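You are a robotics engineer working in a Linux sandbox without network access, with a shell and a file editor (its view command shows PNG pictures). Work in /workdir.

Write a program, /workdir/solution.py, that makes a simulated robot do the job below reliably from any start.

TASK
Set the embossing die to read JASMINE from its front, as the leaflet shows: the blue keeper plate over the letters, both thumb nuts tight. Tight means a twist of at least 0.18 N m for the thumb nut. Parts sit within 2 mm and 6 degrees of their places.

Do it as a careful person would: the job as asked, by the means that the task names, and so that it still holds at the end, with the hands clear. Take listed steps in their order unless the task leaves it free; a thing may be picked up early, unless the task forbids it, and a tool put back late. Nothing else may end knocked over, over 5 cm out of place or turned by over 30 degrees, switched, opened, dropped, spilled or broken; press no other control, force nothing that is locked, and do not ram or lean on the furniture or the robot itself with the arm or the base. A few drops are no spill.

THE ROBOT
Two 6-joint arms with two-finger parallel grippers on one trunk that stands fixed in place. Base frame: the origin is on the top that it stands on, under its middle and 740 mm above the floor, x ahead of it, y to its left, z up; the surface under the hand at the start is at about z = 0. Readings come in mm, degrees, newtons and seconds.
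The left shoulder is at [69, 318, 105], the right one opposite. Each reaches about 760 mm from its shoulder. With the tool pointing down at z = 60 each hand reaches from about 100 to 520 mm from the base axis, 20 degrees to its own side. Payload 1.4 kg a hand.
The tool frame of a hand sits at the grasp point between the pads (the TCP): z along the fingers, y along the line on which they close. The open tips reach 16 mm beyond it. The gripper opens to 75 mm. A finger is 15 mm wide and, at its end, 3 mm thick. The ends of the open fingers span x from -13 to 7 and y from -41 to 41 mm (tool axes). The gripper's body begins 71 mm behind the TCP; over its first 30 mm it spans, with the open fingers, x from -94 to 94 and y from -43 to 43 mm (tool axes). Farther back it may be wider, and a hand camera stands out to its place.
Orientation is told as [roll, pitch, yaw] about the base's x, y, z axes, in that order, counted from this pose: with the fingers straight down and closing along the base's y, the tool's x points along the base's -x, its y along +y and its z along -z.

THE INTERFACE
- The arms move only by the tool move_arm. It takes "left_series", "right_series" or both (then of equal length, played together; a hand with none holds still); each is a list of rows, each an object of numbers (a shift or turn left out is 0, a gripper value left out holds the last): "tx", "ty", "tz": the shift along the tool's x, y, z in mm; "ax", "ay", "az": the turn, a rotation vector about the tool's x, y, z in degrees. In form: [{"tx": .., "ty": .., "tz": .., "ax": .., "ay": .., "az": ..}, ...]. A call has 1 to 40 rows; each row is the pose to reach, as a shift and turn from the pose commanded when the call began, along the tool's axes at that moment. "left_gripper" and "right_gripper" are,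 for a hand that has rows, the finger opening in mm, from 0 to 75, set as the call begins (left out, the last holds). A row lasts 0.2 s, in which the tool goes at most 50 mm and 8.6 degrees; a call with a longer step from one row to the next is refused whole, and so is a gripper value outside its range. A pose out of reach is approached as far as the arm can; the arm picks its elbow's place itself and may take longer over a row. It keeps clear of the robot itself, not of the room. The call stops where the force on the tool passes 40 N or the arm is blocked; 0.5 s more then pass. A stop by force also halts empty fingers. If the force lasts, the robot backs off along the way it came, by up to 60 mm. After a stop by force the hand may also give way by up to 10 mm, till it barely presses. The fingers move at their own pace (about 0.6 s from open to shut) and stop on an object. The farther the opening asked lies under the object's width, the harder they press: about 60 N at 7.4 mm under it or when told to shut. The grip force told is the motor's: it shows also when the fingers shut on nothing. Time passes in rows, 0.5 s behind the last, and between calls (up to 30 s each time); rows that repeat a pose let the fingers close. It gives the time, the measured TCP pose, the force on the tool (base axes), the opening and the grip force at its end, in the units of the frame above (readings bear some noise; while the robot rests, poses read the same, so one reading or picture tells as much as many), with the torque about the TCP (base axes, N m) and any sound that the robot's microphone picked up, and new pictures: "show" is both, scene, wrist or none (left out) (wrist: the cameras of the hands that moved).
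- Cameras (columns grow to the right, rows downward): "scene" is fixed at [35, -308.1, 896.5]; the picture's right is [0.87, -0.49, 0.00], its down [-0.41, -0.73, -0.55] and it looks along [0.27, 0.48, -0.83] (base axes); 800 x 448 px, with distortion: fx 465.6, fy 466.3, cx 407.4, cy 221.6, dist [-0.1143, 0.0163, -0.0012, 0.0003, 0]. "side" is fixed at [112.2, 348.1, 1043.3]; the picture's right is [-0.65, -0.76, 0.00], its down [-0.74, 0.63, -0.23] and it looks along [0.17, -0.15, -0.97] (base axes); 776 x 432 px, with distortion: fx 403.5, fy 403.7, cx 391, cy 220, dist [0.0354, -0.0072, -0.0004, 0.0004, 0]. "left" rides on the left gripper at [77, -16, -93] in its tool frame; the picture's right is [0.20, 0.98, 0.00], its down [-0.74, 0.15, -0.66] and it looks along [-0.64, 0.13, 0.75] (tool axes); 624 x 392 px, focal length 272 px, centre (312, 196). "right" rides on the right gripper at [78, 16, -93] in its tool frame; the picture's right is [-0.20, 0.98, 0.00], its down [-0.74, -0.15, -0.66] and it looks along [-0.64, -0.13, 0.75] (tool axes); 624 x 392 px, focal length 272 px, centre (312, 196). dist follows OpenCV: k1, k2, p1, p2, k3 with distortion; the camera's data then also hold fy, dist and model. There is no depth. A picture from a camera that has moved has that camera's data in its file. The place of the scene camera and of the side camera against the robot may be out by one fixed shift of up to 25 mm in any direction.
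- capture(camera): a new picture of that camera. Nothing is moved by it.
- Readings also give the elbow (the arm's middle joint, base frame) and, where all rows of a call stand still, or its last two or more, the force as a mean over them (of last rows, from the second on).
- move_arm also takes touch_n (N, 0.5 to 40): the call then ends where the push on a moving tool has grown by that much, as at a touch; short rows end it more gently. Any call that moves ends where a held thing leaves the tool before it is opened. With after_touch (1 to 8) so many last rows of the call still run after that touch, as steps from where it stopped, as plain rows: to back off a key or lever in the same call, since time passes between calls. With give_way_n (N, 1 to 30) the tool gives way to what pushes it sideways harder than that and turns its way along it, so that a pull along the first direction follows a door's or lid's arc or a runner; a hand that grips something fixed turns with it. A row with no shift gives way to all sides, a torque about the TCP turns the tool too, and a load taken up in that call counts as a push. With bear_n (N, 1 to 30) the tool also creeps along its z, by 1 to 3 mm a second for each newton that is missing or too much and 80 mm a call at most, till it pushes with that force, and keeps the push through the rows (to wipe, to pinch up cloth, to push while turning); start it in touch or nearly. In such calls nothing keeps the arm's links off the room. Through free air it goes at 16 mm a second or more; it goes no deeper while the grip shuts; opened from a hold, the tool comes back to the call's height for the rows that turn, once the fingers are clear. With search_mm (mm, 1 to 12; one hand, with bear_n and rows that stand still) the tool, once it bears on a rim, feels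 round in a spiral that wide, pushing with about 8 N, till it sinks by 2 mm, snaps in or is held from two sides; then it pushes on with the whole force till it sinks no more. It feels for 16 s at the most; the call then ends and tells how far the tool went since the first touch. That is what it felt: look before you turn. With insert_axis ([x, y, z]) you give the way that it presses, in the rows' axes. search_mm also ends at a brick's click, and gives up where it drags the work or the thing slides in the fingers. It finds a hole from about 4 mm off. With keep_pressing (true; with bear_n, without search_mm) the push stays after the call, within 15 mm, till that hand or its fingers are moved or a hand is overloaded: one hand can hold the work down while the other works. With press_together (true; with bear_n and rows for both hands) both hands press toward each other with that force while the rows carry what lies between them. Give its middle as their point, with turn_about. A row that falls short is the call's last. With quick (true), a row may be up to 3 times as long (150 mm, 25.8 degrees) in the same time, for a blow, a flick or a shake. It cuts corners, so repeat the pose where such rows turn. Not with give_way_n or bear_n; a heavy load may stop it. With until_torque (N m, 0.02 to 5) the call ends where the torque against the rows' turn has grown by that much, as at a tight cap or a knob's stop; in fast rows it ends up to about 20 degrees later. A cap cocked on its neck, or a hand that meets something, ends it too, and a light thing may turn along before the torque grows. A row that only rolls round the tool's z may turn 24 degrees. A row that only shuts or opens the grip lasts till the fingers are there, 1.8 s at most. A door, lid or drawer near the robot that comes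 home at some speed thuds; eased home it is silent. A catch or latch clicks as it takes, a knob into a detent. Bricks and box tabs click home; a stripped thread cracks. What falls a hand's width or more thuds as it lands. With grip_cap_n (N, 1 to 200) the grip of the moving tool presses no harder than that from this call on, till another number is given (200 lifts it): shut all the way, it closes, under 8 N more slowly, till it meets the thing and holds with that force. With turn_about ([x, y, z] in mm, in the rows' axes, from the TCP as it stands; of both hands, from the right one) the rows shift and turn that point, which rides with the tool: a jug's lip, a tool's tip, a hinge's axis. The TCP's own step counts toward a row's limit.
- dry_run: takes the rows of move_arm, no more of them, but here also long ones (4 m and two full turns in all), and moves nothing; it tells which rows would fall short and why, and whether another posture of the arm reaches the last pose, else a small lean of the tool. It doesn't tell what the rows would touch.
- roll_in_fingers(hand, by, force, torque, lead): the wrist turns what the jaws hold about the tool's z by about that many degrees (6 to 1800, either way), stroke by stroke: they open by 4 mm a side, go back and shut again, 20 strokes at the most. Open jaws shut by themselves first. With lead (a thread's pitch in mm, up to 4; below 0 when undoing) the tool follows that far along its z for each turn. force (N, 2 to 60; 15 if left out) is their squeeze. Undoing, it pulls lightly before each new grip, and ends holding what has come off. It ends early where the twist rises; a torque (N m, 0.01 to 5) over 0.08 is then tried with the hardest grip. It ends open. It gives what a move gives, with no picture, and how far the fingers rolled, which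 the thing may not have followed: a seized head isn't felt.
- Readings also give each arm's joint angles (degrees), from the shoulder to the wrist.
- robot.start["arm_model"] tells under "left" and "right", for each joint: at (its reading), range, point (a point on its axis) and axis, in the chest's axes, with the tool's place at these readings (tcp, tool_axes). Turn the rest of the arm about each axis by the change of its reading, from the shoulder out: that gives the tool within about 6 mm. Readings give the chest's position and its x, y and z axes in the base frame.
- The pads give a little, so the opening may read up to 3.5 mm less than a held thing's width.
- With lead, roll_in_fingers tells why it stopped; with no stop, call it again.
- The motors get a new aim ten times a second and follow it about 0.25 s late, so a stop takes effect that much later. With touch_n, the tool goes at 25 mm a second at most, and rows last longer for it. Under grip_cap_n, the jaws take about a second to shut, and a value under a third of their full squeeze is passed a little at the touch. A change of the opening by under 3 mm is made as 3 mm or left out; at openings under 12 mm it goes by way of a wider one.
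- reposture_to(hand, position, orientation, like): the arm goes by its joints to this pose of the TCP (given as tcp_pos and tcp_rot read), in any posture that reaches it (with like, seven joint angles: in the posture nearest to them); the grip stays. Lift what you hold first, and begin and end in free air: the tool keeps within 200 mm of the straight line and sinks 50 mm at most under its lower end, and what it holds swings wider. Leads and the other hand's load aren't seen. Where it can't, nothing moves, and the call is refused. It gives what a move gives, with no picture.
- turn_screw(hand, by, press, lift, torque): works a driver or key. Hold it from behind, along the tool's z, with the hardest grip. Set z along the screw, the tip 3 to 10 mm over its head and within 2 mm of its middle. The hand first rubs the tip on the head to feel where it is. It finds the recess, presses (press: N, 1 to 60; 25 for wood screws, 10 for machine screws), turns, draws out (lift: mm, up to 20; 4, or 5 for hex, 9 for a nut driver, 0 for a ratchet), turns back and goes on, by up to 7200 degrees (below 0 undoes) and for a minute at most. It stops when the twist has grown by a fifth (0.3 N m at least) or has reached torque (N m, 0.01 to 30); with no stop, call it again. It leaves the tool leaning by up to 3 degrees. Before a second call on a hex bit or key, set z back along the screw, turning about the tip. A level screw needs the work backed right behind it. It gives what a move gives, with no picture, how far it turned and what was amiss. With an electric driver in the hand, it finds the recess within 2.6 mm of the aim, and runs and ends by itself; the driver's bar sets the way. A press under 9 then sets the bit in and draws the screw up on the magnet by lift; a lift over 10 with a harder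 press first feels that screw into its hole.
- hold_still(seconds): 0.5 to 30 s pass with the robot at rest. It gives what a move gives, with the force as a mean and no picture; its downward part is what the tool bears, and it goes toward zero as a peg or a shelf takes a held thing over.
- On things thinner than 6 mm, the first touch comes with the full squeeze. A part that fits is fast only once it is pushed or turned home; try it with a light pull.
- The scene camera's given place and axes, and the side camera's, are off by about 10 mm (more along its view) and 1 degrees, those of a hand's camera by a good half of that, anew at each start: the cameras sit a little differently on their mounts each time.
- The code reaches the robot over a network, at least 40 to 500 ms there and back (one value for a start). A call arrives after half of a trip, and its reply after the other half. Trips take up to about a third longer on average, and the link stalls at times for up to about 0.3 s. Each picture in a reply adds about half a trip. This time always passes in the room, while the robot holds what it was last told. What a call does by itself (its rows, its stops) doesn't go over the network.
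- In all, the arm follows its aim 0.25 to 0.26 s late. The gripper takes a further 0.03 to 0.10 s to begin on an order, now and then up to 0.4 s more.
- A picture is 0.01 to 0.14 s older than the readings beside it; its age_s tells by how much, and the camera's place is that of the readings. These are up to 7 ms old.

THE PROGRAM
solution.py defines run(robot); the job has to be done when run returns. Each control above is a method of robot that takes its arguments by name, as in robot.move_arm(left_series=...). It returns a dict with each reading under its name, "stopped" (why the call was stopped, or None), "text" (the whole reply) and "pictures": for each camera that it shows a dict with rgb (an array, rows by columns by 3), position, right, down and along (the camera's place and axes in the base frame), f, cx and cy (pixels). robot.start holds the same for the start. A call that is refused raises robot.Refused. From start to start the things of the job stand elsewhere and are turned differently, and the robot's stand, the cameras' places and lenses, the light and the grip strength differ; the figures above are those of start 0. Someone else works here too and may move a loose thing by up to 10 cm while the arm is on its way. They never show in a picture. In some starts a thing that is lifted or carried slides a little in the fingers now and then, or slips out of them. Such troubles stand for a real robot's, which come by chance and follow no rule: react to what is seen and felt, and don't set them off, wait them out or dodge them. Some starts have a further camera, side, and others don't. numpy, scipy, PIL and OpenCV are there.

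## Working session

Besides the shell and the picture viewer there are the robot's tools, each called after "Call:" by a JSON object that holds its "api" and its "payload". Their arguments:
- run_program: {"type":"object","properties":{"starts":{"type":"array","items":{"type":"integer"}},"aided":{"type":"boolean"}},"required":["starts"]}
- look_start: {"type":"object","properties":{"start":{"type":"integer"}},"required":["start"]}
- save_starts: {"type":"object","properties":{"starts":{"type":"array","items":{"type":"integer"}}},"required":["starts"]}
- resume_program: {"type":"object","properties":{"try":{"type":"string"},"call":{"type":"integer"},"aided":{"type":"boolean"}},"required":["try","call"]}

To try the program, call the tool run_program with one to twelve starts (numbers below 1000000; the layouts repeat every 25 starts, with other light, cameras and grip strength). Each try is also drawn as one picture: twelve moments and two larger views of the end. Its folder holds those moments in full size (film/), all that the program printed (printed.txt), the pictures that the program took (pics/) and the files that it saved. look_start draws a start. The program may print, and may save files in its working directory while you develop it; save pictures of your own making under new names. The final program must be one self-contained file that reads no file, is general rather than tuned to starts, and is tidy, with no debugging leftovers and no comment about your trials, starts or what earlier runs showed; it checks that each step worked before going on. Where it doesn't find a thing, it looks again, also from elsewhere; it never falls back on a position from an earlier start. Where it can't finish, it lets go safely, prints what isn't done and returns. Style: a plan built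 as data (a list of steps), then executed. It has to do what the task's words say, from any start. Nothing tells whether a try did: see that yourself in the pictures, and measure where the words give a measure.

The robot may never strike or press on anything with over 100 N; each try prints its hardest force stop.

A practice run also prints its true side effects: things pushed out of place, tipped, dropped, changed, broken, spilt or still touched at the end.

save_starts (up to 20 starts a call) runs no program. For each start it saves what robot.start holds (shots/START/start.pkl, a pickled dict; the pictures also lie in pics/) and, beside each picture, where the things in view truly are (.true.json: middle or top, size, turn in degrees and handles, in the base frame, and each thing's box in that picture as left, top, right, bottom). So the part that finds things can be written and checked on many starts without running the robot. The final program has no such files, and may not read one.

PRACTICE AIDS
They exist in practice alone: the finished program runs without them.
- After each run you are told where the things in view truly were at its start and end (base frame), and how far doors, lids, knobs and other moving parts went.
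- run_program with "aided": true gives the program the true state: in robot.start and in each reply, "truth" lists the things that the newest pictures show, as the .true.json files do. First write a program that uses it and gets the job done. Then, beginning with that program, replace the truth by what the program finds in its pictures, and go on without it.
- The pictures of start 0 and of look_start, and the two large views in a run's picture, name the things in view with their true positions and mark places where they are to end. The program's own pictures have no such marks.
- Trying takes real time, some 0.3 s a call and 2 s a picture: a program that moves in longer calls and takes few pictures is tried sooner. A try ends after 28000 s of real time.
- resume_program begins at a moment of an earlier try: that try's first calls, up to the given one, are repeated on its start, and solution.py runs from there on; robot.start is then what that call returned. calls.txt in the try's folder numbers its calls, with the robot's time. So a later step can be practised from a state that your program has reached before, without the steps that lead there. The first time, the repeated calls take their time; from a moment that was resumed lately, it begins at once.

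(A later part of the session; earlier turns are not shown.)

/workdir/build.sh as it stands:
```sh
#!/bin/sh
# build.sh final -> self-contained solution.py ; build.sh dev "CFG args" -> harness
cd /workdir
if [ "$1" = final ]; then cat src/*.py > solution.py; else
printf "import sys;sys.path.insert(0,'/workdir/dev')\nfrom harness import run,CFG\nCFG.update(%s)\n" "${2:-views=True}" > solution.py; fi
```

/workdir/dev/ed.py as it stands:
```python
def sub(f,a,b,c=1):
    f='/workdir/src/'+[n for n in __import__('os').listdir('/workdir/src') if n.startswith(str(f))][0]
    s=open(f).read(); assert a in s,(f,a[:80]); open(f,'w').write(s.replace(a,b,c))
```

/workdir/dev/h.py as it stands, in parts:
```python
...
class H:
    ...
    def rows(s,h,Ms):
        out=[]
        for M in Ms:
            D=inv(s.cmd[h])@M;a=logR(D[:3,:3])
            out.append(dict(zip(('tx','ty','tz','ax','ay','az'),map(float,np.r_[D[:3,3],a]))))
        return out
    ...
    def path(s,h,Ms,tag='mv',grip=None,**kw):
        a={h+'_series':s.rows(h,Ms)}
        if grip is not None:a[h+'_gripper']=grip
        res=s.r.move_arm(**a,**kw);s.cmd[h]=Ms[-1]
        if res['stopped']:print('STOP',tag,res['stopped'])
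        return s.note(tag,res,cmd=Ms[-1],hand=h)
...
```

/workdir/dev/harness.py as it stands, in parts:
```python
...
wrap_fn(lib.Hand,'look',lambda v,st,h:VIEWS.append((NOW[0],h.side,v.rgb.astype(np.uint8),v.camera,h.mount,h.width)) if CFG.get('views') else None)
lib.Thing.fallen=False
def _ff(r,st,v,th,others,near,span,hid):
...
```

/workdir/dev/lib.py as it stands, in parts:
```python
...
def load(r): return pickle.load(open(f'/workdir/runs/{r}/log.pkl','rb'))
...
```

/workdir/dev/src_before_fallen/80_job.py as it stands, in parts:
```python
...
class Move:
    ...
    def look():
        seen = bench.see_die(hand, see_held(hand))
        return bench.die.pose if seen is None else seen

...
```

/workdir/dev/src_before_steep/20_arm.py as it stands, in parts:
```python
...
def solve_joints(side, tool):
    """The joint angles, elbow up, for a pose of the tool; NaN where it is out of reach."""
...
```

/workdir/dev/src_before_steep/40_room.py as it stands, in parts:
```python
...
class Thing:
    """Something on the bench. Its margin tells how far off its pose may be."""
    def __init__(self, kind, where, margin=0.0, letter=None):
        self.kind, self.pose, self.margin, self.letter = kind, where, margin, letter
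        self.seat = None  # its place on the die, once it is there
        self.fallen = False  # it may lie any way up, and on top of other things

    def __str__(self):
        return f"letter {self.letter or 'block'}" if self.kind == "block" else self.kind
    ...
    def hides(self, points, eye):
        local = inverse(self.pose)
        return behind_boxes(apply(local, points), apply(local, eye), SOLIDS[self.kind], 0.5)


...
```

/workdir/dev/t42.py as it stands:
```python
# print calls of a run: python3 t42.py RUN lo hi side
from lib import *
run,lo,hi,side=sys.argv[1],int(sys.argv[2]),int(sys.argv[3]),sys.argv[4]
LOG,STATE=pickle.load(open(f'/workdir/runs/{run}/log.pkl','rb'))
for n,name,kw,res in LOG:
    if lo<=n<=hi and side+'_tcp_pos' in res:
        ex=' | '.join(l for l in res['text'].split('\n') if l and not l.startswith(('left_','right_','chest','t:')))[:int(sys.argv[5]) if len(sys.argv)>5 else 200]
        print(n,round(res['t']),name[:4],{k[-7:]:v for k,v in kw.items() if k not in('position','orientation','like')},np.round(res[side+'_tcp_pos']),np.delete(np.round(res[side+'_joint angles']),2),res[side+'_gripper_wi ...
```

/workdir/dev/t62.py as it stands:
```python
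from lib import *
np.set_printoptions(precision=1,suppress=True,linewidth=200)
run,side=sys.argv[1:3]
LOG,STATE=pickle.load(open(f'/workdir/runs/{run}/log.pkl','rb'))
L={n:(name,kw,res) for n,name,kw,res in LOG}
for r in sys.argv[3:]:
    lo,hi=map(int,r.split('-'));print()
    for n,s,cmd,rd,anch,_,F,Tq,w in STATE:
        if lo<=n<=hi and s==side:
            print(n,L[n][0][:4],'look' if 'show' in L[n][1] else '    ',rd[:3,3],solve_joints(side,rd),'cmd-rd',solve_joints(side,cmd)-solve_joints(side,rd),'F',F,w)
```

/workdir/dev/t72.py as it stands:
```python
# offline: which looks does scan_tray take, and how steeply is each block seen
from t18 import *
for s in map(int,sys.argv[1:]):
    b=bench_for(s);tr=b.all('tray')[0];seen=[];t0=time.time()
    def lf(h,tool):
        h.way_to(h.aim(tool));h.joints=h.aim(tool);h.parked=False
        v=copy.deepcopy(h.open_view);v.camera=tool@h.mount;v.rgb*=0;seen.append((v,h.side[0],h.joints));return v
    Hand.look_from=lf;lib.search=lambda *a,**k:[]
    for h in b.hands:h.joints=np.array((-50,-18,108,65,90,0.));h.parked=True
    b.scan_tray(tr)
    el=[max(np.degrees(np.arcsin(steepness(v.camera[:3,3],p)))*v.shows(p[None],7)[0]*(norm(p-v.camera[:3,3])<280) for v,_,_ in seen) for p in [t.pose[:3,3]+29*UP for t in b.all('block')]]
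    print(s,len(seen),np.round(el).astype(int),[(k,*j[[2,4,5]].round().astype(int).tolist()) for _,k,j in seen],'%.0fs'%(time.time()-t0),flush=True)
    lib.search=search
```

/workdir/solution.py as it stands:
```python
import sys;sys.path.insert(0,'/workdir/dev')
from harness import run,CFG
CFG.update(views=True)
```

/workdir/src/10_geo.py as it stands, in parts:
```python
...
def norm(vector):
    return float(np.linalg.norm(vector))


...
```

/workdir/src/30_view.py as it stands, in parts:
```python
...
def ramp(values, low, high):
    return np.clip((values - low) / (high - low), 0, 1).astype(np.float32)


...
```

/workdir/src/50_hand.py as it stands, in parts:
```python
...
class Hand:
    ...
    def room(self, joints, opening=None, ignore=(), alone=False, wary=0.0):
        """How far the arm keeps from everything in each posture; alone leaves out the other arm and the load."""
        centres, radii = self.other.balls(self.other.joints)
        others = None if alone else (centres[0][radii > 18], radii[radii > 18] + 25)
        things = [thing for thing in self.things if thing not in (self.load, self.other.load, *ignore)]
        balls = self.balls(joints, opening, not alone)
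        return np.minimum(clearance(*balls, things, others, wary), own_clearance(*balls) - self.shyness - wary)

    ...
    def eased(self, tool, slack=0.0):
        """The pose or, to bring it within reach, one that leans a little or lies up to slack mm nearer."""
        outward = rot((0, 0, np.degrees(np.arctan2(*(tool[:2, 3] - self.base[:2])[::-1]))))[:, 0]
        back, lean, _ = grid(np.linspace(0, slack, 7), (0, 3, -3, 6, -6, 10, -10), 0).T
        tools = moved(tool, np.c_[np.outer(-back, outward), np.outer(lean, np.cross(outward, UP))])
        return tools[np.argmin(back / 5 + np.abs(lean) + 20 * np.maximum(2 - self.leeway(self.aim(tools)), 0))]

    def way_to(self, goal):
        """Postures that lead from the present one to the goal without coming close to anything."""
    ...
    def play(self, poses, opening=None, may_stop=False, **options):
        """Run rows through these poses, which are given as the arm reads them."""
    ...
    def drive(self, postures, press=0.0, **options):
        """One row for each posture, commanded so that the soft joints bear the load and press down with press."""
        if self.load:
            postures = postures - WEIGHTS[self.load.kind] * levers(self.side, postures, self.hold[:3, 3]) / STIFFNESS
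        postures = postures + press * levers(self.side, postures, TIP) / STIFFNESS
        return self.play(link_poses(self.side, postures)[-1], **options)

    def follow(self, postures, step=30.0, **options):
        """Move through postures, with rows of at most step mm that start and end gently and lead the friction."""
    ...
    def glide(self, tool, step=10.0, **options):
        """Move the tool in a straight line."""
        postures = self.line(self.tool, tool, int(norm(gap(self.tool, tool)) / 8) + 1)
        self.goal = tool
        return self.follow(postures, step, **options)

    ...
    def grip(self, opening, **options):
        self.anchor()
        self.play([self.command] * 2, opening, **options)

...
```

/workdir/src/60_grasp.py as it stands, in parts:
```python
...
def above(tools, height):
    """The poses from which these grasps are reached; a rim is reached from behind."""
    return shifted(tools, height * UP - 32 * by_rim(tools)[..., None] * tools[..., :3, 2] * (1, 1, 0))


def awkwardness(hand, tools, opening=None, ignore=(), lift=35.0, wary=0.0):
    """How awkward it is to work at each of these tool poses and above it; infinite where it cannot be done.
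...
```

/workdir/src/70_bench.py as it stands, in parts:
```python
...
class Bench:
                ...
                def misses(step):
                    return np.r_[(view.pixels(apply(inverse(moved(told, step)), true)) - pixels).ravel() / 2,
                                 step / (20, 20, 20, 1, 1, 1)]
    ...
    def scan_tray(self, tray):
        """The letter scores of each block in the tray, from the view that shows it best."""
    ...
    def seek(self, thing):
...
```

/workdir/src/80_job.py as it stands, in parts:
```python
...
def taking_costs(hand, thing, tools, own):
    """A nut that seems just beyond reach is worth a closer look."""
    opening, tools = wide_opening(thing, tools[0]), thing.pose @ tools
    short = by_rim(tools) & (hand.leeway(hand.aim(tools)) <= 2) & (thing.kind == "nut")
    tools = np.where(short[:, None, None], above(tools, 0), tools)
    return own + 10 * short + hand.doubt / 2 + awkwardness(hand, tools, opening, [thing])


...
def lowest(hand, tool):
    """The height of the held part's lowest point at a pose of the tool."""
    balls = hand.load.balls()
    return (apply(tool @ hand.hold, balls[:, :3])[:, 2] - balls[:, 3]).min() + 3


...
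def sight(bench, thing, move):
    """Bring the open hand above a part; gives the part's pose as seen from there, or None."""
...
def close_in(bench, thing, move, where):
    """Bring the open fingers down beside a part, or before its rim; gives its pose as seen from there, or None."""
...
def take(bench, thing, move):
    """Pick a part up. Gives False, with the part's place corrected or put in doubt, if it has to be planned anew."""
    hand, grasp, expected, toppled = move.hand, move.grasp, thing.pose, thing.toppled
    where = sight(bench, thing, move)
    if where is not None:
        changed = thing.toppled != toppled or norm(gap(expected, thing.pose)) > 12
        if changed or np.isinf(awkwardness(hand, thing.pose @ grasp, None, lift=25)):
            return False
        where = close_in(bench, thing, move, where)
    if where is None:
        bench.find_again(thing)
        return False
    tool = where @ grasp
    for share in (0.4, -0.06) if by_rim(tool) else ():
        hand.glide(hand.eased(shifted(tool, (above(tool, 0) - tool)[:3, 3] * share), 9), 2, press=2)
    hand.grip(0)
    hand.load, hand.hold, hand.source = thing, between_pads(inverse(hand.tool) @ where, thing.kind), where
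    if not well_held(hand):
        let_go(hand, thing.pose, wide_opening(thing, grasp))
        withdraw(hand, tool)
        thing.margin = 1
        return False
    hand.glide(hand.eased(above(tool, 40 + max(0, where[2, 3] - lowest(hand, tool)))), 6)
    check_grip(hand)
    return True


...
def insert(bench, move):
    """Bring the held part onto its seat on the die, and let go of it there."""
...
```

```bash
cd /workdir/dev; cat > t73.py <<'E'
# height error (reading - command) of moves that end stretched
from lib import *
np.set_printoptions(precision=1,suppress=True,linewidth=200)
for run in sys.argv[1:]:
  for d in sorted(glob.glob(f'/workdir/runs/{run}*/log.pkl')):
    LOG,STATE=pickle.load(open(d,'rb'));L={n:(name,kw,res) for n,name,kw,res in LOG};o=[];last={}
    for n,s,cmd,rd,anch,_,F,Tq,w in STATE:
        if cmd is None or n not in L:continue
        j=solve_joints(s,rd);dz=rd[2,3]-cmd[2,3]
        if s in last and j[2]<60 and rd[2,3]<110 and dz<-9 and L[n][0]=='move_arm':o.append(f'{n}:z{last[s]:.0f}>{rd[2,3]:.0f}({dz:.0f})e{j[2]:.0f}w{w:.0f}')
        last[s]=rd[2,3]
    print(d.split('/')[-2],*o)
E
python3 t73.py 053 052 050 046 044 | cut -c1-700; python3 t62.py 053_start6 left 76-104 128-147| cut -c1-150
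```

```text
053_start103 96:z17>54(-12)e48w28 171:z80>59(-10)e56w17 187:z80>76(-11)e59w17 188:z76>76(-11)e59w17 189:z76>76(-11)e59w17 212:z83>62(-11)e57w17 239:z83>65(-10)e42w17 277:z73>57(-10)e33w17 278:z57>57(-10)e33w17 279:z57>57(-10)e33w17 296:z69>62(-11)e44w17 321:z101>80(-15)e50w47 322:z80>82(-10)e51w47 323:z82>79(-12)e51w47 324:z79>79(-12)e52w47 325:z79>79(-12)e52w47 326:z79>69(-14)e55w47 327:z69>60(-13)e57w47 425:z56>53(-9)e59w28 466:z116>93(-9)e57w42 561:z65>92(-9)e37w42 562:z92>92(-10)e37w42 563:z92>92(-10)e37w42 610:z62>89(-9)e36w42 611:z89>89(-9)e36w42 628:z64>64(-10)e58w42 629:z64>64(-10)e58w28
053_start104
053_start105 81:z29>66(-21)e45w47 271:z72>55(-10)e55w17 306:z76>74(-10)e50w47 307:z74>74(-10)e50w47 308:z74>74(-10)e50w47 312:z69>59(-13)e57w47 313:z59>51(-11)e58w47 422:z56>94(-9)e51w42 434:z101>78(-13)e51w28 486:z50>73(-12)e38w42 487:z73>73(-11)e38w42 488:z73>73(-11)e37w42 527:z49>72(-12)e37w42 528:z72>72(-12)e36w42 529:z72>72(-12)e36w42
053_start6 126:z87>60(-11)e15w37 150:z23>42(-20)e26w18
052_start104 105:z43>35(-9)e40w37 121:z127>64(-14)e24w37 122:z64>67(-11)e24w37 123:z67>67(-11)e23w37 124:z67>70(-10)e37w37 152:z47>81(-11)e52w37 203:z46>35(-11)e47w37
050_start45 148:z75>58(-10)e44w17 171:z76>55(-11)e43w17 193:z75>56(-10)e54w17 245:z75>56(-10)e60w17 318:z93>74(-12)e42w47 322:z76>75(-10)e45w47 323:z75>77(-9)e45w47 324:z77>77(-9)e45w47 325:z77>77(-9)e45w47 326:z77>61(-14)e49w47 327:z61>53(-11)e52w47 328:z53>48(-9)e54w47 432:z78>75(-10)e51w28 433:z75>79(-9)e51w28 434:z79>79(-9)e51w28 444:z106>83(-9)e51w41 445:z83>82(-9)e51w41 446:z82>82(-9)e51w41 489:z81>79(-10)e35w42 490:z79>79(-10)e35w42 531:z55>79(-12)e31w42 532:z79>79(-12)e31w42 533:z79>79(-12)e31w42 577:z52>76(-11)e31w42 578:z76>77(-10)e31w42 579:z77>78(-10)e31w42 581:z56>53(-9)e57w42 582:z53>53(-9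)e57w28 603:z52>56(-10)e58w41 604:z56>56(-10)e58w28
050_start46 73:z37>72(-10)e58w0
050_start49
050_start61 137:z36>74(-10)e59w17
050_start73 136:z36>35(-11)e49w37 156:z46>36(-9)e43w37 223:z48>36(-9)e55w37
046_start26 238:z94>76(-14)e51w47 239:z76>76(-14)e51w47 240:z76>64(-12)e54w47 241:z64>53(-14)e58w47 360:z81>93(-10)e31w47 369:z26>63(-20)e51w28 499:z58>99(-13)e50w28
046_start35 66:z43>82(-10)e35w47 221:z84>63(-10)e45w17 239:z83>63(-10)e51w17 261:z81>81(-10)e59w47 378:z83>79(-12)e24w48 379:z79>79(-13)e24w48 388:z30>69(-18)e51w28
046_start41
046_start47
044_start26 265:z80>60(-11)e51w17 289:z93>74(-16)e54w47 290:z74>77(-9)e54w47 291:z77>77(-10)e54w47 292:z77>77(-10)e54w47 293:z77>74(-12)e55w47 294:z74>77(-12)e54w47 295:z77>77(-12)e54w47 300:z82>74(-16)e55w47 301:z74>76(-10)e55w47 302:z76>77(-11)e54w47 303:z77>77(-11)e54w47 304:z77>76(-10)e55w47 305:z76>77(-11)e54w47 306:z77>77(-10)e54w47 309:z63>56(-10)e59w47 741:z81>77(-10)e27w75 742:z77>77(-10)e27w75
044_start41 229:z76>76(-9)e59w47 236:z82>78(-10)e59w47
044_start52 110:z48>40(-12)e44w22 111:z40>40(-12)e45w22 112:z40>39(-12)e53w22 113:z39>38(-12)e53w22 125:z12>39(-29)e54w11 265:z86>67(-11)e50w17 291:z72>69(-11)e43w47 292:z69>69(-11)e43w47 300:z75>70(-13)e43w47 301:z70>70(-10)e44w47 304:z76>60(-10)e47w47 305:z60>53(-9)e49w47 549:z71>110(-11)e59w42
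044_start55 60:z88>54(-15)e48w75 65:z27>24(-9)e56w75 70:z31>64(-31)e47w47 232:z79>57(-11)e43w17 258:z96>76(-16)e53w47 259:z76>78(-10)e53w47 260:z78>79(-11)e53w47 261:z79>79(-11)e53w47 262:z79>75(-12)e53w47 263:z75>79(-11)e53w47 264:z79>80(-11)e53w47 268:z68>58(-13)e58w47 377:z80>67(-9)e56w28 378:z67>67(-10)e56w37
044_start58 185:z82>62(-10)e55w17 207:z86>64(-11)e40w17 242:z82>63(-13)e47w17 259:z82>63(-13)e52w17 261:z69>62(-9)e53w17 262:z62>62(-9)e53w17 282:z102>80(-17)e50w47 284:z85>83(-9)e50w47 285:z83>83(-9)e50w47 288:z76>67(-11)e54w47 289:z67>54(-16)e57w47 423:z93>93(-9)e57w42 584:z62>101(-11)e56w42
044_start69 80:z67>31(-10)e43w37

76 move      [581.2 467.   63.9] [-16.8  55.7  37.5  62.1  96.2  11.3] cmd-rd [-0.2  0.2 -1.1  0.5 -0.1  0.3] F [-7.2 -2.5 -3. ] 36.5
77 move      [581.4 467.1  64.8] [-16.8  55.5  37.7  61.9  96.2  11.3] cmd-rd [-0.2  0.5 -1.4  0.8 -0.1  0.3] F [-6.8 -2.1 -3.1] 36.5
78 move look [581.4 467.2  64.9] [-16.8  55.5  37.7  61.9  96.2  11.2] cmd-rd [-0.2  0.4 -1.4  0.7 -0.1  0.3] F [-6.8 -2.7 -2.7] 36.5
79 move      [596.7 471.   60.9] [-16.6  57.7  35.1  59.8  96.9  12. ] cmd-rd [ 0.1  0.5  0.  -0.3  0.3  0.5] F [-1.8 -0.9  0.4] 36.5
80 move      [592.1 471.2  22.4] [-16.8  62.4  33.8  60.7  96.8  12.4] cmd-rd [-0.1  0.2 -0.4  0.1  0.1 -0.1] F [3.1 0.1 0.9] 36.5
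81 move      [591.7 470.1  23.2] [-16.6  60.8  36.8  58.7  96.9  12.2] cmd-rd [-0.1  1.1 -3.   1.6  0.  -0.1] F [-6.8 -2.6 -1.2] 36.5
82 move      [597.  472.7  32.4] [-16.7  63.5  29.8  62.4  96.8  12. ] cmd-rd [-0.  -0.5  1.2 -0.6  0.1  0.1] F [2.1 1.1 0.6] 36.5
83 move      [596.9 472.7  32.3] [-16.7  63.4  29.9  62.4  96.9  11.9] cmd-rd [-0.  -0.4  1.1 -0.6 -0.   0.1] F [ 1.7 -0.1  0.6] 36.5
84 move look [596.9 472.6  32.3] [-16.7  63.4  29.9  62.3  96.9  11.9] cmd-rd [-0.  -0.4  1.1 -0.6 -0.   0.1] F [1.6 0.2 1.1] 36.5
85 move      [599.7 470.   33.9] [-16.3  65.1  26.2  64.4  97.2  12.4] cmd-rd [-0.1  0.7 -0.6  0.5 -0.  -0.1] F [-0.5  0.5  0. ] 36.5
86 move      [597.4 470.2  27.5] [-16.4  65.7  26.3  64.5  97.3  12.3] cmd-rd [-0.1  0.7 -1.4  0.8 -0.1 -0. ] F [ 1.4 -0.5  0.6] 36.5
87 move      [597.3 470.2  27.5] [-16.4  66.   25.7  65.   97.2  12.3] cmd-rd [-0.1  0.4 -0.8  0.3 -0.1 -0. ] F [0.7 0.2 0.1] 36.5
88 move look [597.3 470.2  27.5] [-16.4  66.   25.7  65.   97.2  12.3] cmd-rd [-0.1  0.4 -0.8  0.3 -0.1 -0. ] F [ 0.9  0.8 -0.7] 36.5
89 move      [597.9 468.9  80.2] [-16.2  55.7  35.   60.   97.4  12.3] cmd-rd [-0.  -0.3 -0.6  0.2  0.3 -0.1] F [-3.9 -0.9 -1.8] 36.5
90 move      [593.  468.9  69.4] [-16.4  58.   32.5  62.8  97.   12.1] cmd-rd [-0.4 -0.1  0.5 -0.2 -0.6 -0.5] F [7.4 2.  1.5] 36.5
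91 move      [591.9 468.8  67.5] [-16.5  57.3  34.2  61.9  97.   12.1] cmd-rd [-0.3  0.6 -1.2  0.7 -0.5 -0.5] F [ 0.3 -0.2 -0.5] 36.5
92 move look [591.9 468.8  67.5] [-16.5  57.3  34.2  61.9  97.   12.1] cmd-rd [-0.3  0.6 -1.2  0.7 -0.5 -0.5] F [ 0.9 -0.1  0.2] 36.5
93 move      [596.  471.3  31.6] [-16.2  52.2  52.8  45.3  98.6  12.7] cmd-rd [ 0.2 -0.1  0.7 -0.5  0.3  0.1] F [-2.7 -0.5  0. ] 36.5
94 move      [593.2 472.3  22.9] [-16.4  53.2  52.6  45.7  98.4  12.3] cmd-rd [ 0.2 -0.4  0.3 -0.4  0.2  0.1] F [-2.  -0.1 -0.5] 36.5
95 move      [595.3 470.   25.4] [-16.   52.7  53.2  45.   98.8  12.7] cmd-rd [-0.1 -0.2 -0.  -0.1  0.1 -0.3] F [-0.3 -0.9 -0.4] 36.5
96 move      [595.3 470.   25.4] [-16.   52.7  53.2  45.   98.8  12.7] cmd-rd [-0.1 -0.2 -0.  -0.1  0.1 -0.3] F [ 1.1 -0.6 -0.4] 36.5
97 move look [595.3 470.   25.4] [-16.   52.7  53.2  45.   98.8  12.7] cmd-rd [-0.1 -0.2 -0.  -0.1  0.1 -0.3] F [-0.2  0.2 -0.6] 36.5
98 move      [592.2 470.7  22.2] [-16.3  52.1  55.   44.   98.2  12.1] cmd-rd [ 0.1 -0.1 -0.  -0.2  0.2  0.1] F [-2.9 -1.1  0. ] 36.5
99 move      [593.9 470.   22.7] [-16.1  52.4  54.4  44.1  98.5  12.3] cmd-rd [-0.  -0.4  0.5 -0.5  0.1 -0. ] F [-2.4 -1.  -1.2] 36.5
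100 move      [593.9 470.1  22.8] [-16.1  52.4  54.3  44.2  98.5  12.3] cmd-rd [-0.  -0.4  0.6 -0.5  0.1 -0. ] F [-3.8 -0.3 -1.2] 36.5
101 move look [594.  470.1  22.9] [-16.1  52.4  54.3  44.2  98.5  12.3] cmd-rd [-0.  -0.4  0.6 -0.6  0.1 -0. ] F [-2.8 -1.   0.1] 36.5
102 move      [593.9 470.6  22.4] [-16.2  52.1  54.9  43.6  98.5  12.3] cmd-rd [ 0.  -0.2 -0.   0.   0.1 -0. ] F [2.4 1.1 0.7] 17.5
103 move      [591.4 469.7  57. ] [-16.2  53.1  44.9  53.8  98.4  12.6] cmd-rd [ 0.  -0.3 -0.3 -0.4  0.1  0.2] F [-7.4 -0.7 -2.7] 17.5
104 move      [394.8 502.6  52. ] [-30.5  11.5 110.9  28.2  92.8   4.4] cmd-rd [-0.4 -1.2  0.7 -1.2 -0.6 -0.5] F [ 4.7  2.3 -0.4] 17.5

128 move      [619.5 482.3  87.2] [-17.6  63.3  20.1  63.2  94.4  10. ] cmd-rd [-0.3 -0.5  2.3 -0.2 -0.2 -0.2] F [3.3 1.2 0.6] 37.2
129 move      [617.6 481.8  82.8] [-17.6  63.5  20.3  63.6  94.4  10. ] cmd-rd [-0.3 -0.8  2.  -0.5 -0.2 -0.2] F [2.5 0.3 0.8] 37.2
130 move look [617.6 481.8  82.7] [-17.6  63.4  20.5  63.5  94.4  10. ] cmd-rd [-0.3 -0.7  1.9 -0.4 -0.2 -0.2] F [1.9 0.8 1.1] 37.2
131 move      [582.8 468.   99.4] [-17.9  55.4  30.4  66.9  92.4  10.2] cmd-rd [-0.2  2.4 -3.5  3.3 -0.4  0. ] F [-0.4 -0.3 -1. ] 37.2
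132 repo      [579.1 466.5  88.2] [-17.9  56.6  30.2  67.9  92.4  10.2] cmd-rd [-0.  -1.2  0.2 -1.  -0.   0.1] F [-3.9 -1.3 -2. ] 37.2
133 move      [582.5 467.9  85.9] [-17.9  59.   26.1  69.6  92.3   9.8] cmd-rd [-0.2  0.2 -0.2  0.6 -0.2 -0.2] F [ 4.6  0.9 -0.3] 37.2
134 move      [581.9 467.8  85. ] [-17.9  58.5  27.1  69.1  92.2   9.8] cmd-rd [-0.2  0.6 -1.2  1.1 -0.2 -0.2] F [0.  0.2 0.7] 37.2
135 move look [581.9 467.9  85. ] [-17.9  58.6  27.1  69.1  92.2   9.8] cmd-rd [-0.2  0.6 -1.2  1.1 -0.2 -0.1] F [ 0.3 -0.3  0.2] 37.2
136 move      [643.8 494.4  51. ] [-17.   60.   37.3  44.1  98.   10.7] cmd-rd [ 0.2  0.3 -0.1 -0.3  0.5  0.1] F [-5.4 -1.  -1.3] 37.2
137 move      [642.6 495.5  25.6] [-17.   64.6  33.   46.6  98.3  10.1] cmd-rd [ 0.2  0.3  0.4 -0.6  0.2 -0.1] F [-7.9 -1.9 -0.7] 37.2
138 move      [645.4 495.1  25.3] [-17.   64.8  32.9  46.   98.1  10.4] cmd-rd [-0.  -0.6  0.9 -0.4  0.1 -0. ] F [2.6 1.1 1. ] 37.2
139 move      [645.4 495.   25.3] [-17.   64.8  33.   45.9  98.1  10.5] cmd-rd [-0.  -0.6  0.8 -0.3  0.1 -0. ] F [2.  0.7 0.3] 37.2
140 move look [645.4 495.   25.3] [-17.   64.8  33.   45.9  98.1  10.5] cmd-rd [-0.  -0.6  0.8 -0.3  0.1 -0. ] F [2.1 0.  0.7] 37.2
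141 move      [643.1 492.8  21.7] [-16.7  62.4  38.4  42.6  98.6  10.8] cmd-rd [-0.1  0.2 -0.5  0.3 -0.1 -0.2] F [-0.6  0.4 -0.5] 37.2
142 move      [643.4 494.8  22.5] [-16.9  63.4  36.3  44.   98.6  10.5] cmd-rd [-0.  -0.7  1.1 -0.8 -0.1 -0.1] F [ 1.9  0.1 -0.1] 37.2
143 move      [643.4 494.8  22.5] [-16.9  63.4  36.3  44.   98.6  10.5] cmd-rd [-0.  -0.7  1.1 -0.8 -0.1 -0.1] F [1.4 0.3 0.3] 37.2
144 move look [643.4 494.8  22.5] [-16.9  63.4  36.3  44.   98.6  10.5] cmd-rd [-0.  -0.7  1.1 -0.8 -0.1 -0.1] F [ 0.5  0.5 -0.1] 37.2
145 move      [642.5 492.8  22.1] [-16.7  62.   39.3  42.1  98.6  10.5] cmd-rd [-0.  -0.6  1.4 -0.9  0.1  0.1] F [-1.1  0.8  0.4] 37.2
146 move      [641.2 493.6  22.9] [-16.8  61.2  40.7  41.3  98.7  10.5] cmd-rd [ 0.  -0.3  1.  -0.8  0.1  0.1] F [-3.3 -1.6  0.1] 37.2
147 move      [641.3 493.6  23. ] [-16.8  61.2  40.6  41.3  98.7  10.5] cmd-rd [ 0.  -0.4  1.1 -0.8  0.1  0.1] F [-2.3 -1.9  0.2] 37.2
```

```bash
cd /workdir/dev
python3 - <<'E'
from ed import sub
sub('50','''        return self.drive(rows[1:] + np.array(list(leads))[1:], **options)
''','''        rows = rows[1:] + np.array(list(leads))[1:]
        return self.drive(np.vstack([rows] + [rows[-1]] * 7 * int(rows[-1, 2] < STRETCHED)), **options)

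    def hoist(self):
        """Give a stretched arm room to swing in, by raising its shoulder."""
        postures = self.joints - np.outer(np.arange(0, 4.5, 0.5), (0, 1, 0, 0, 0, 0))
        best = np.argmax(np.minimum(self.room(postures), 38) - np.arange(len(postures)))
        if best > 1 and self.joints[2] < STRETCHED:
            self.follow(postures[[0, best]], 10)
''')
sub('50','''        for tolerance in (2.5, 5, 5):
            way = self.way_to(goal)
''','''        self.hoist()
        for tolerance in (2.5, 5, 5):
            way = self.way_to(goal)
''')
sub('50','''            away = np.linalg.norm(places[:, None] - tools[:, :3, 3], axis=-1)
            return self.room(postures) >= np.minimum((rooms - 1.5 + wanted * away / 180).min(1), wanted)
''','''            away = np.linalg.norm(places[:, None] - tools[:, :3, 3], axis=-1)
            wanted = wanted * (1.6 - 0.6 * ramp(postures[:, 2], STRETCHED - 15, STRETCHED + 15))
            return self.room(postures) >= np.minimum((rooms - 1.5 + wanted[:, None] * away / 180).min(1), wanted)
''')
sub('50','''        if self.joints[2] < STRETCHED:
            self.play([self.command] * 6)
        for _ in range(4):''','''        for _ in range(5):''')
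sub('60','''(tools[:, 2, 3] > 65)''','''(tools[:, 2, 3] - 41 * np.abs(tools[:, 2, 1]) > 65)''')
sub('70','''        self.seek(tray)
        slots = self.scan_tray(tray)
''','''        self.seek(tray)
        try:
            tray.margin = 25  # keeps the fingers above the blocks while their places are unknown
            slots = self.scan_tray(tray)
        finally:
            tray.margin = 0
''')
E
sed -i 's/^    b=bench_for(s);tr=b.all(.tray.)\[0\];seen/    b=bench_for(s);tr=b.all("tray")[0];tr.margin=25;seen/' t72.py; python3 t72.py 4 6 11 19 22 23 16 1 0 2 3 9; cat t57.py | head -30
```

```text
4 2 [68 66 78 63 63 47 56 65] [('l', 72, 77, 58), ('l', 61, 79, 74)] 0s
6 2 [66 56 75 69 68 50 56 47] [('l', 81, 75, 53), ('l', 48, 88, 85)] 0s
11 2 [57 62 69 61 79 46 54 52 74] [('l', 54, 81, 68), ('l', 70, 90, 99)] 0s
19 2 [66 62 79 64 64 46 41] [('l', 70, 77, 60), ('l', 58, 79, 75)] 0s
22 3 [62 73 79 72 78 52 55 66] [('l', 59, 77, 59), ('l', 77, 75, 89), ('l', 42, 90, 91)] 0s
23 2 [66 71 69 55 56 43 52] [('l', 76, 74, 49), ('l', 66, 73, 65)] 0s
16 3 [72 86 67 67 74 75 87 71 71 62] [('l', 68, 105, -83), ('l', 92, 105, -87), ('l', 67, 104, -108)] 0s
1 4 [76 74 61 67 62 88 88 62 72 70] [('l', 141, 75, 91), ('l', 121, 90, 74), ('l', 129, 77, 57), ('l', 111, 90, 68)] 1s
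0 4 [38 61 49 64 63 78 82 63 60 57] [('l', 86, 90, -46), ('l', 97, 90, -87), ('l', 83, 102, -53), ('l', 95, 104, -66)] 1s
2 4 [79 86 66 67 70 75 87 62 70 63] [('l', 127, 75, 84), ('l', 114, 75, 86), ('l', 132, 75, 100), ('l', 102, 90, 91)] 1s
3 5 [61 81 57 72 62 83 77 63 70 71] [('l', 98, 78, 52), ('l', 104, 90, 84), ('l', 110, 76, 72), ('l', 109, 75, 96), ('l', 102, 90, 89)] 2s
9 3 [55 49 58 72 71 74 77 70 73 86] [('l', 87, 105, -90), ('l', 80, 105, -97), ('l', 90, 105, -99)] 0s
# planner benchmark between random vantages
from t18 import *
from multiprocessing import Pool
def one(s):
    b=bench_for(s);rng=np.random.default_rng(s);R=[]
    for h in b.hands:
        for g in b.hands:g.joints=np.array([-90,-18,108,65,90,0.])
        P=[]
        for th in b.things[1:]:
            if th.kind in('nut','plate','die') or th.letter in list('JNM'):
                T,_=vantages(h,th.pose[:3,3]+20*UP,(150,200,260))
                if len(T):P+=[h.aim(T[rng.integers(min(len(T),30))])]
                if th.kind!='die':
                    tl,own=grasps(th.kind);c=taking_costs(h,th,tl,own)
                    if np.isfinite(c.min()):P+=[h.aim(above(th.pose@tl[np.argmin(c)],35))]
        for _ in range(14 if len(P)>1 else 0):
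            i,j=rng.choice(len(P),2,replace=False);h.joints=P[i];t=time.time()
            try:w=h.way_to(P[j]);R.append((time.time()-t,len(w),np.abs(np.diff(w,axis=0)).max(1).sum()/np.abs(w[0]-w[-1]).max(),h.room(np.vstack([between(a,c,2) for a,c in zip(w,w[1:])])).min()-h.room(w[[0,-1]]).min()))
            except Trouble:R.append((time.time()-t,0,0,0));print(s,h.side,P[i].round(),P[j].round(),h.room(np.array([P[i],P[j]])),flush=True)
    R=np.array(R);return f'{s} n {len(R)} fail {(R[:,1]==0).sum()} time mean {R[:,0].mean():.1f} max {R[:,0].max():.1f} nodes max {R[:,1].max()} stretch {R[:,2].mean():.2f} {R[:,2].max():.1f}'
if __name__=='__main__':
    with Pool(2) as p:
        for l in p.imap(one,map(int,sys.argv[1:])):print(l,flush=True)
```

```bash
cd /workdir/dev; sed -i 's/(150,200,260))/(150,200,260),0.3,(0,-90,90))/' t57.py; time python3 t57.py 1 3 4 5 6 8 16 0 2 12 17 20; grep -v "^\[[0-9]*|[0-9]*s\] \(die\|held\|sink\|aimed\)" ../runs/053_start103/out.txt | sed -n 26,50p | cut -c1-220;python3 t42.py 053_start103 67 82 right 200
```

```text
1 n 28 fail 0 time mean 0.1 max 0.1 nodes max 4.0 stretch 1.14 2.1
3 n 28 fail 0 time mean 0.1 max 0.2 nodes max 4.0 stretch 1.11 1.6
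4 n 28 fail 0 time mean 0.1 max 0.2 nodes max 4.0 stretch 1.13 2.1
5 n 28 fail 0 time mean 0.0 max 0.2 nodes max 3.0 stretch 1.08 2.1
6 n 28 fail 0 time mean 0.1 max 0.3 nodes max 4.0 stretch 1.08 1.5
8 n 28 fail 0 time mean 0.1 max 0.2 nodes max 4.0 stretch 1.10 1.7
16 n 28 fail 0 time mean 0.4 max 1.6 nodes max 6.0 stretch 1.58 4.3
0 n 28 fail 0 time mean 0.1 max 0.2 nodes max 4.0 stretch 1.04 1.3
2 n 28 fail 0 time mean 0.1 max 0.2 nodes max 4.0 stretch 1.17 1.5
12 n 28 fail 0 time mean 0.1 max 0.2 nodes max 4.0 stretch 1.11 1.6
17 n 28 fail 0 time mean 0.0 max 0.1 nodes max 3.0 stretch 1.09 1.9
20 n 28 fail 0 time mean 0.1 max 0.1 nodes max 3.0 stretch 1.10 1.8
[63|164s] spot l nut 150 [ 2.2  -2.68 -2.53 -0.25  0.17  0.02] 0.94 72 [597.  70.   0.] 0 [([592.0, 88.0, 9.0], 104.0, 0), ([774.0, -104.0, 9.0], 26.0, 0)]
[67|183s] spot r nut 150 [-2.59 -6.69  0.66  0.01  0.2  -0.  ] 0.90 69 [ 775. -129.    0.] 0 [([592.0, 88.0, 9.0], 104.0, 0), ([774.0, -104.0, 9.0], 26.0, 0)]
[67|183s] done: find the letters, the plate and the nuts
[67|183s] ===== fetch the far parts
[67|183s] move nut right cost 6.7 tilt 66 spot [ 480. -190.    0.] 30 rim True
[69|193s] spot r nut 20 [-5.34 -4.04  0.28 -0.22 -0.    0.01] 0.89 64 [ 770. -133.    0.] 0 [([592.0, 88.0, 9.0], 104.0, 0), ([774.0, -104.0, 9.0], 26.0, 0)]
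[73|201s] again [-0.64  0.7  -0.83 -0.08 -0.11  0.  ] 0.59 39
[76|208s] play 2 0 None w 11.4 52.4 [0.06 0.02 0.05] [-3.2 -1.4  3.3] 
[80|218s] trouble with 'fetch the far parts': the right arm falls short
[82|222s] move nut left cost 4.6 tilt 34 spot [ 330. -130.    0.] -30 rim False
[86|242s] spot l nut 20 [ 0.27  0.44 -0.47 -0.38 -0.53 -0.02] 0.81 62 [597.  70.   0.] 0 [([592.0, 88.0, 9.0], 104.0, 0), ([485.0, -170.0, 9.0], 56.0, 0)]
[91|258s] again [-0.59 -0.76 -0.12 -0.04 -0.17  0.  ] 0.23 18
[94|265s] again [ 0.9   1.9   0.   -0.1   0.05 -0.  ] 0.26 20
[95|267s] play 2 0 None w 27.6 52.5 [-0.03 -0.02 -0.03] [-2.4  0.6  0. ] 
[100|281s] set down nut lean 0 [ 330. -130.    0.]
[102|285s] spot l nut 150 [-3.85  2.37 -2.25  0.15  0.41 29.99] 0.93 71 [ 326. -128.    0.] 0 [([327.0, -115.0, 9.0], 75.0, 0), ([485.0, -170.0, 9.0], 56.0, 0)]
[102|285s] move plate right cost 8.1 tilt 66 spot [ 540.  -340.    12.5] -30 rim True
[105|307s] spot r plate 20 [ -2.1  -10.32   0.05   0.01  -0.19  -0.99] 1.00 463 [754.  94.  14.] 28 ([748.0, 125.0, 18.0], 31.0, 0)
[110|317s] again [-0.64  0.42  0.23 -0.06 -0.16 -0.2 ] 0.89 393
[113|325s] again [-1.07  1.07 -0.48 -0.09 -0.1   0.01] 0.96 392
[116|332s] play 2 0 None w 9.3 52.9 [ 0.31 -0.62  0.  ] [-1.1 -0.7  3.1] 
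[123|354s] set down plate lean 0 [ 540.  -340.    12.5]
[125|358s] spot r plate 150 [  3.85 -10.71   1.49   0.22  -0.14   0.04] 0.83 381 [ 544. -351.    0.] -30 ([555.0, -328.0, 4.0], -28.0, 0)
[125|358s] done: fetch the far parts
[125|358s] ===== set the letter J
67 183 move {'show': 'wrist'} [714. -98.  97.] [12. 61. 40. 29. 85. 86.] 75.0 right joints allow a turn about the tool's z of: [30.0, -20.0]
68 192 move {'gripper': 22.0} [ 722. -113.   68.] [ 10.  55.  72. -17.  83.  86.] 21.8 right joints allow a turn about the tool's z of: [30.0, -200.0]
69 193 move {'show': 'wrist'} [ 722. -113.   68.] [ 10.  55.  72. -17.  83.  86.] 21.8 right joints allow a turn about the tool's z of: [30.0, -200.0]
70 195 move {'gripper': 22.0} [ 718. -117.   69.] [ 10.  54.  74. -18.  83.  86.] 21.8 right joints allow a turn about the tool's z of: [30.0, -200.0]
71 197 move {} [ 717. -118.   41.] [ 10.  57.  76. -23.  83.  86.] 21.8 right joints allow a turn about the tool's z of: [30.0, -200.0]
72 200 move {} [ 718. -117.   42.] [ 10.  57.  76. -24.  83.  86.] 21.8 right joints allow a turn about the tool's z of: [30.0, -200.0]
73 201 move {'show': 'wrist'} [ 718. -117.   42.] [ 10.  57.  76. -24.  83.  86.] 21.8 right joints allow a turn about the tool's z of: [30.0, -200.0]
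74 204 move {} [ 731. -113.   36.] [ 10.  61.  69. -19.  82.  86.] 21.6 right joints allow a turn about the tool's z of: [30.0, -200.0]
75 206 move {} [ 746. -110.   36.] [ 10.  65.  61. -15.  83.  86.] 21.4 right joints allow a turn about the tool's z of: [30.0, -200.0]
76 208 move {'gripper': 0.0} [ 749. -110.   41.] [ 10.  65.  60. -15.  83.  86.] 11.4 right joints allow a turn about the tool's z of: [30.0, -200.0]
77 210 move {} [ 717. -117.   74.] [ 10.  53.  75. -18.  82.  85.] 11.2 right joints allow a turn about the tool's z of: [30.0, -200.0]
78 214 move {} [ 463. -188.   63.] [ -5.  18. 135. -32.  43.  61.] 11.2 right joints allow a turn about the tool's z of: [50.0, -180.0]
79 216 move {} [ 462. -187.   35.] [ -5.  25. 136. -41.  42.  62.] 11.2 right joints allow a turn about the tool's z of: [50.0, -180.0]
80 218 move {'gripper': 22.0} [ 462. -187.   36.] [ -5.  25. 136. -40.  41.  62.] 22.3 right hand out of reach, approached as far as the arm can: row 1 (row 1: the arm can't take that pose from this posture; short by 0.0 mm and 3.0 degrees) | right joints allow a turn about the tool's z
81 218 repo {'hand': 'right'} [ 462. -187.   36.] [ -5.  25. 136. -40.  41.  62.] 22.3 
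82 222 move {} [ 463. -187.  101.] [ -5.  12. 132. -24.  42.  62.] 22.3 right joints allow a turn about the tool's z of: [50.0, -180.0]
real	0m42.526s
user	1m20.471s
sys	0m0.547s
```

```bash
cd /workdir; python3 - <<'E'
import sys;sys.path.insert(0,'dev')
from ed import sub
sub('80','''    hand.load.pose, hand.load = where, None
    hand.grip(opening)''','''    hand.load.pose, hand.load = where, None
    hand.grip(opening, may_stop=True)''')
E
ls runs/051_start105/pics | grep png | tail -50 | tr '\n' ' '; tail -3 runs/051_start105/calls.txt
```

```text
336_left.png 339_left.png 342_left.png 347_left.png 353_left.png 363_right.png 368_right.png 372_right.png 376_right.png 380_right.png 389_left.png 413_left.png 438_left.png 457_left.png 472_left.png 475_left.png 480_left.png 483_left.png 488_left.png 492_left.png 495_left.png 498_left.png 502_left.png 505_left.png 511_left.png 515_left.png 518_left.png 523_left.png 527_left.png 530_left.png 535_left.png 539_left.png 543_left.png 548_left.png 552_left.png 555_left.png 559_left.png 563_left.png 566_left.png 570_left.png 577_right.png 579_right.png 583_right.png 588_right.png 593_right.png 601_left.png 644_left.png 690_left.png 698_left.png 737_left.png 687 1935.4 s move_arm
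688 1938.2 s move_arm
689 1945.5 s move_arm
```

```bash
cd /workdir; rm -f dev/m.png; python3 - <<'E'
import cv2,numpy as np,json
ims=[]
for n in (475,480,483,488,492,495,498,502,505,511,515,518,566,570,577,579):
    import glob
    f=glob.glob(f'runs/051_start105/pics/{n}_*.png')[0]
    im=cv2.imread(f)[:300,100:520].copy();j=json.load(open(f[:-4]+'.json'));print(n,np.round(j.get('position')),end=' ')
    cv2.putText(im,str(n),(3,15),0,.6,(0,0,255),2);ims.append(cv2.resize(im,None,fx=.75,fy=.75))
cv2.imwrite('dev/m.png',np.vstack([np.hstack(ims[i:i+4]) for i in range(0,16,4)]))
E
```

```text
475 [451.  40.  48.] 480 [423.  22.  96.] 483 [451.  43. 107.] 488 [453.  41.  52.] 492 [424.  25.  95.] 495 [451.  44. 109.] 498 [452.  41.  48.] 502 [423.  24.  93.] 505 [450.  45. 106.] 511 [452.  42.  50.] 515 [424.  24.  95.] 518 [451.  44. 109.] 566 [450.  44. 109.] 570 [451.  41.  50.] 577 [508. -44. 224.] 579 [ 379. -128.  109.] 
```

View /workdir/dev/m.png

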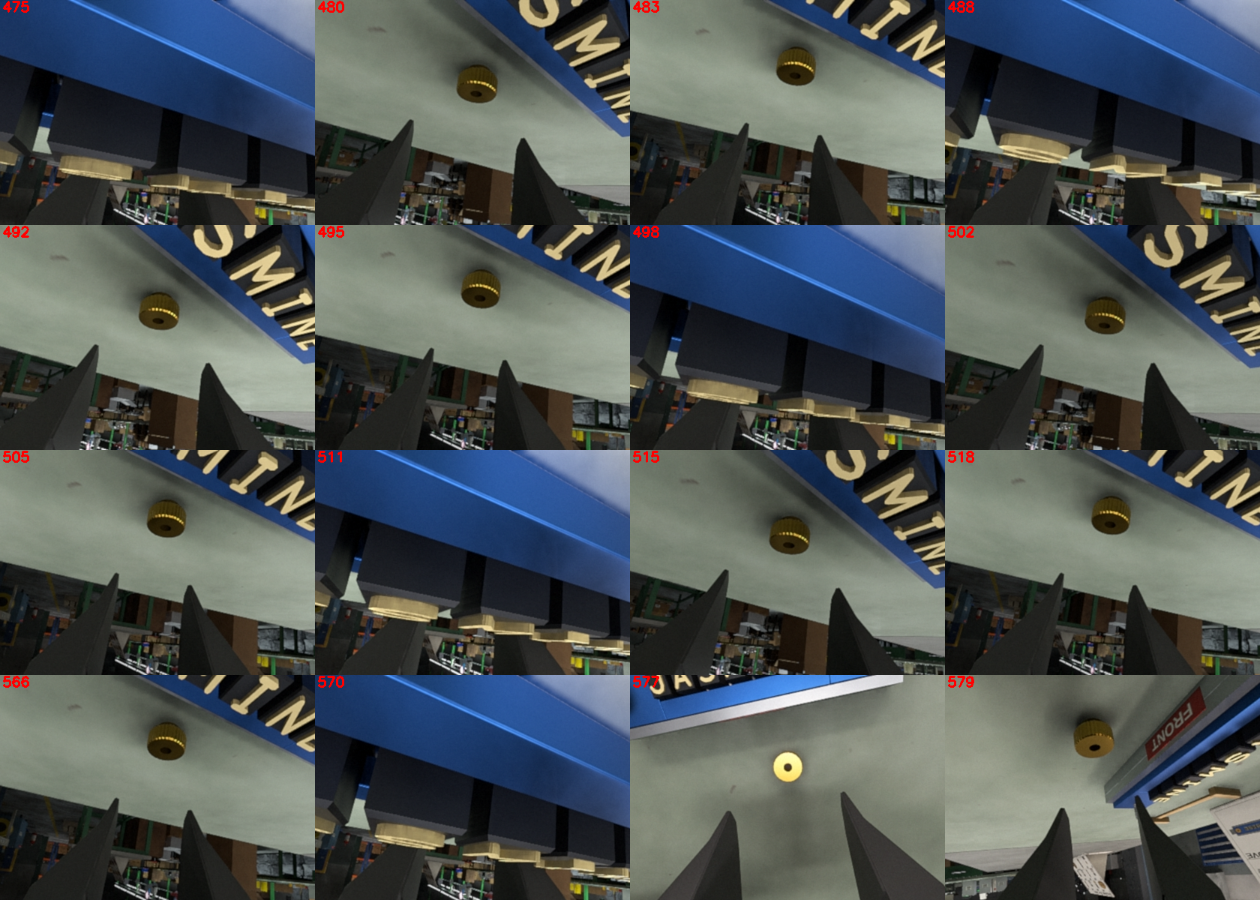

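```bash
cd /workdir/dev; python3 - <<'E'
from ed import sub
sub('40','''        self.fallen = False  # it may lie any way up, and on top of other things
''','''        self.fallen = False  # it may lie any way up, and on top of other things
        self.misses = []  # the hands, and their poses, that have failed to take it
''')
sub('80','''    """A nut that seems just beyond reach is worth a closer look."""
''','''    """A nut that seems just beyond reach is worth a closer look.
    A grasp costs more if the work hides the part from the camera, or if one like it has failed."""
''')
sub('80','''    return own + 10 * short + hand.doubt / 2 + awkwardness(hand, tools, opening, [thing])
''','''    work = [other for other in hand.things if other.kind == "die" or other.seat is not None]
    blind = np.any([other.hides((tools @ hand.mount)[:, :3, 3], thing.middle) for other in work], 0)
    failed = sum(np.exp(-np.linalg.norm(gap(tools, tool), axis=1) / 20) for by, tool in thing.misses if by is hand)
    return own + 10 * short + 3 * blind + failed + hand.doubt / 2 + awkwardness(hand, tools, opening, [thing])
''')
sub('80','''        where = close_in(bench, thing, move, where)
    if where is None:
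''','''        thing.misses.append((hand, thing.pose @ grasp))
        where = close_in(bench, thing, move, where)
    if where is None:
''')
sub('80','''    hand.glide(hand.eased(above(tool, 40 + max(0, where[2, 3] - lowest(hand, tool)))), 6)
''','''    thing.misses.clear()
    hand.glide(hand.eased(above(tool, 40 + max(0, where[2, 3] - lowest(hand, tool)))), 6)
''')
s=open('harness.py').read()
s=s.replace("lib.Thing.fallen=False","lib.Thing.fallen=False;lib.Thing.misses=[]")
open('harness.py','w').write(s)
E
sed -n '/^def take/,/^def set_down/p' ../src/80_job.py; python3 t18.py 4 5 2>&1 | tail
```

```text
def take(bench, thing, move):
    """Pick a part up. Gives False, with the part's place corrected or put in doubt, if it has to be planned anew."""
    hand, grasp, expected, toppled = move.hand, move.grasp, thing.pose, thing.toppled
    where = sight(bench, thing, move)
    if where is not None:
        changed = thing.toppled != toppled or norm(gap(expected, thing.pose)) > 12
        if changed or np.isinf(awkwardness(hand, thing.pose @ grasp, None, lift=25)):
            return False
        thing.misses.append((hand, thing.pose @ grasp))
        where = close_in(bench, thing, move, where)
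    if where is None:
        bench.find_again(thing)
        return False
    tool = where @ grasp
    for share in (0.4, -0.06) if by_rim(tool) else ():
        hand.glide(hand.eased(shifted(tool, (above(tool, 0) - tool)[:3, 3] * share), 9), 2, press=2)
    hand.grip(0)
    hand.load, hand.hold, hand.source = thing, between_pads(inverse(hand.tool) @ where, thing.kind), where
    if not well_held(hand):
        let_go(hand, thing.pose, wide_opening(thing, grasp))
        withdraw(hand, tool)
        thing.margin = 1
        return False
    thing.misses.clear()
    hand.glide(hand.eased(above(tool, 40 + max(0, where[2, 3] - lowest(hand, tool)))), 6)
    check_grip(hand)
    return True


def set_down(hand, move):
4 | Jl8:1.8 Al16:2.1 Sl8:2.1 Ml38:4.2@450,500> Ml8:1.9 Il16:2.3 Nl44:4.4@450,500> Nl8:1.9 El35:3.9@450,500> El8:1.9 pll0:1.9 nul0:1.8 [l235/0] nul0:1.8 [l240/0] 16s
5 pll40:6.3@360,-130> nul66:7.3@450,-280> | Jl16:2.0 Al16:2.1 Sl16:2.2 Ml0:3.3@180,50> Ml24:2.3 Il24:2.4 Nl30:3.0 El30:3.2 pll24:2.9 nur10:2.2 [l235/0] nur40:3.2 [l105/45] 31s
```

```bash
cd /workdir/dev; python3 - <<'E'
from ed import sub
sub('80','''        thing.misses.append((hand, thing.pose @ grasp))
        where = close_in''','''        where = close_in''')
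sub('80','''    where = sight(bench, thing, move)
    if where is not None:
        changed''','''    thing.misses.append((hand, expected @ grasp))
    where = sight(bench, thing, move)
    if where is not None:
        changed''')
E
cd ..; awk 'length>120{print FILENAME": "FNR}' src/*.py; ./build.sh dev "views=True"
```

```text
(no output)
```

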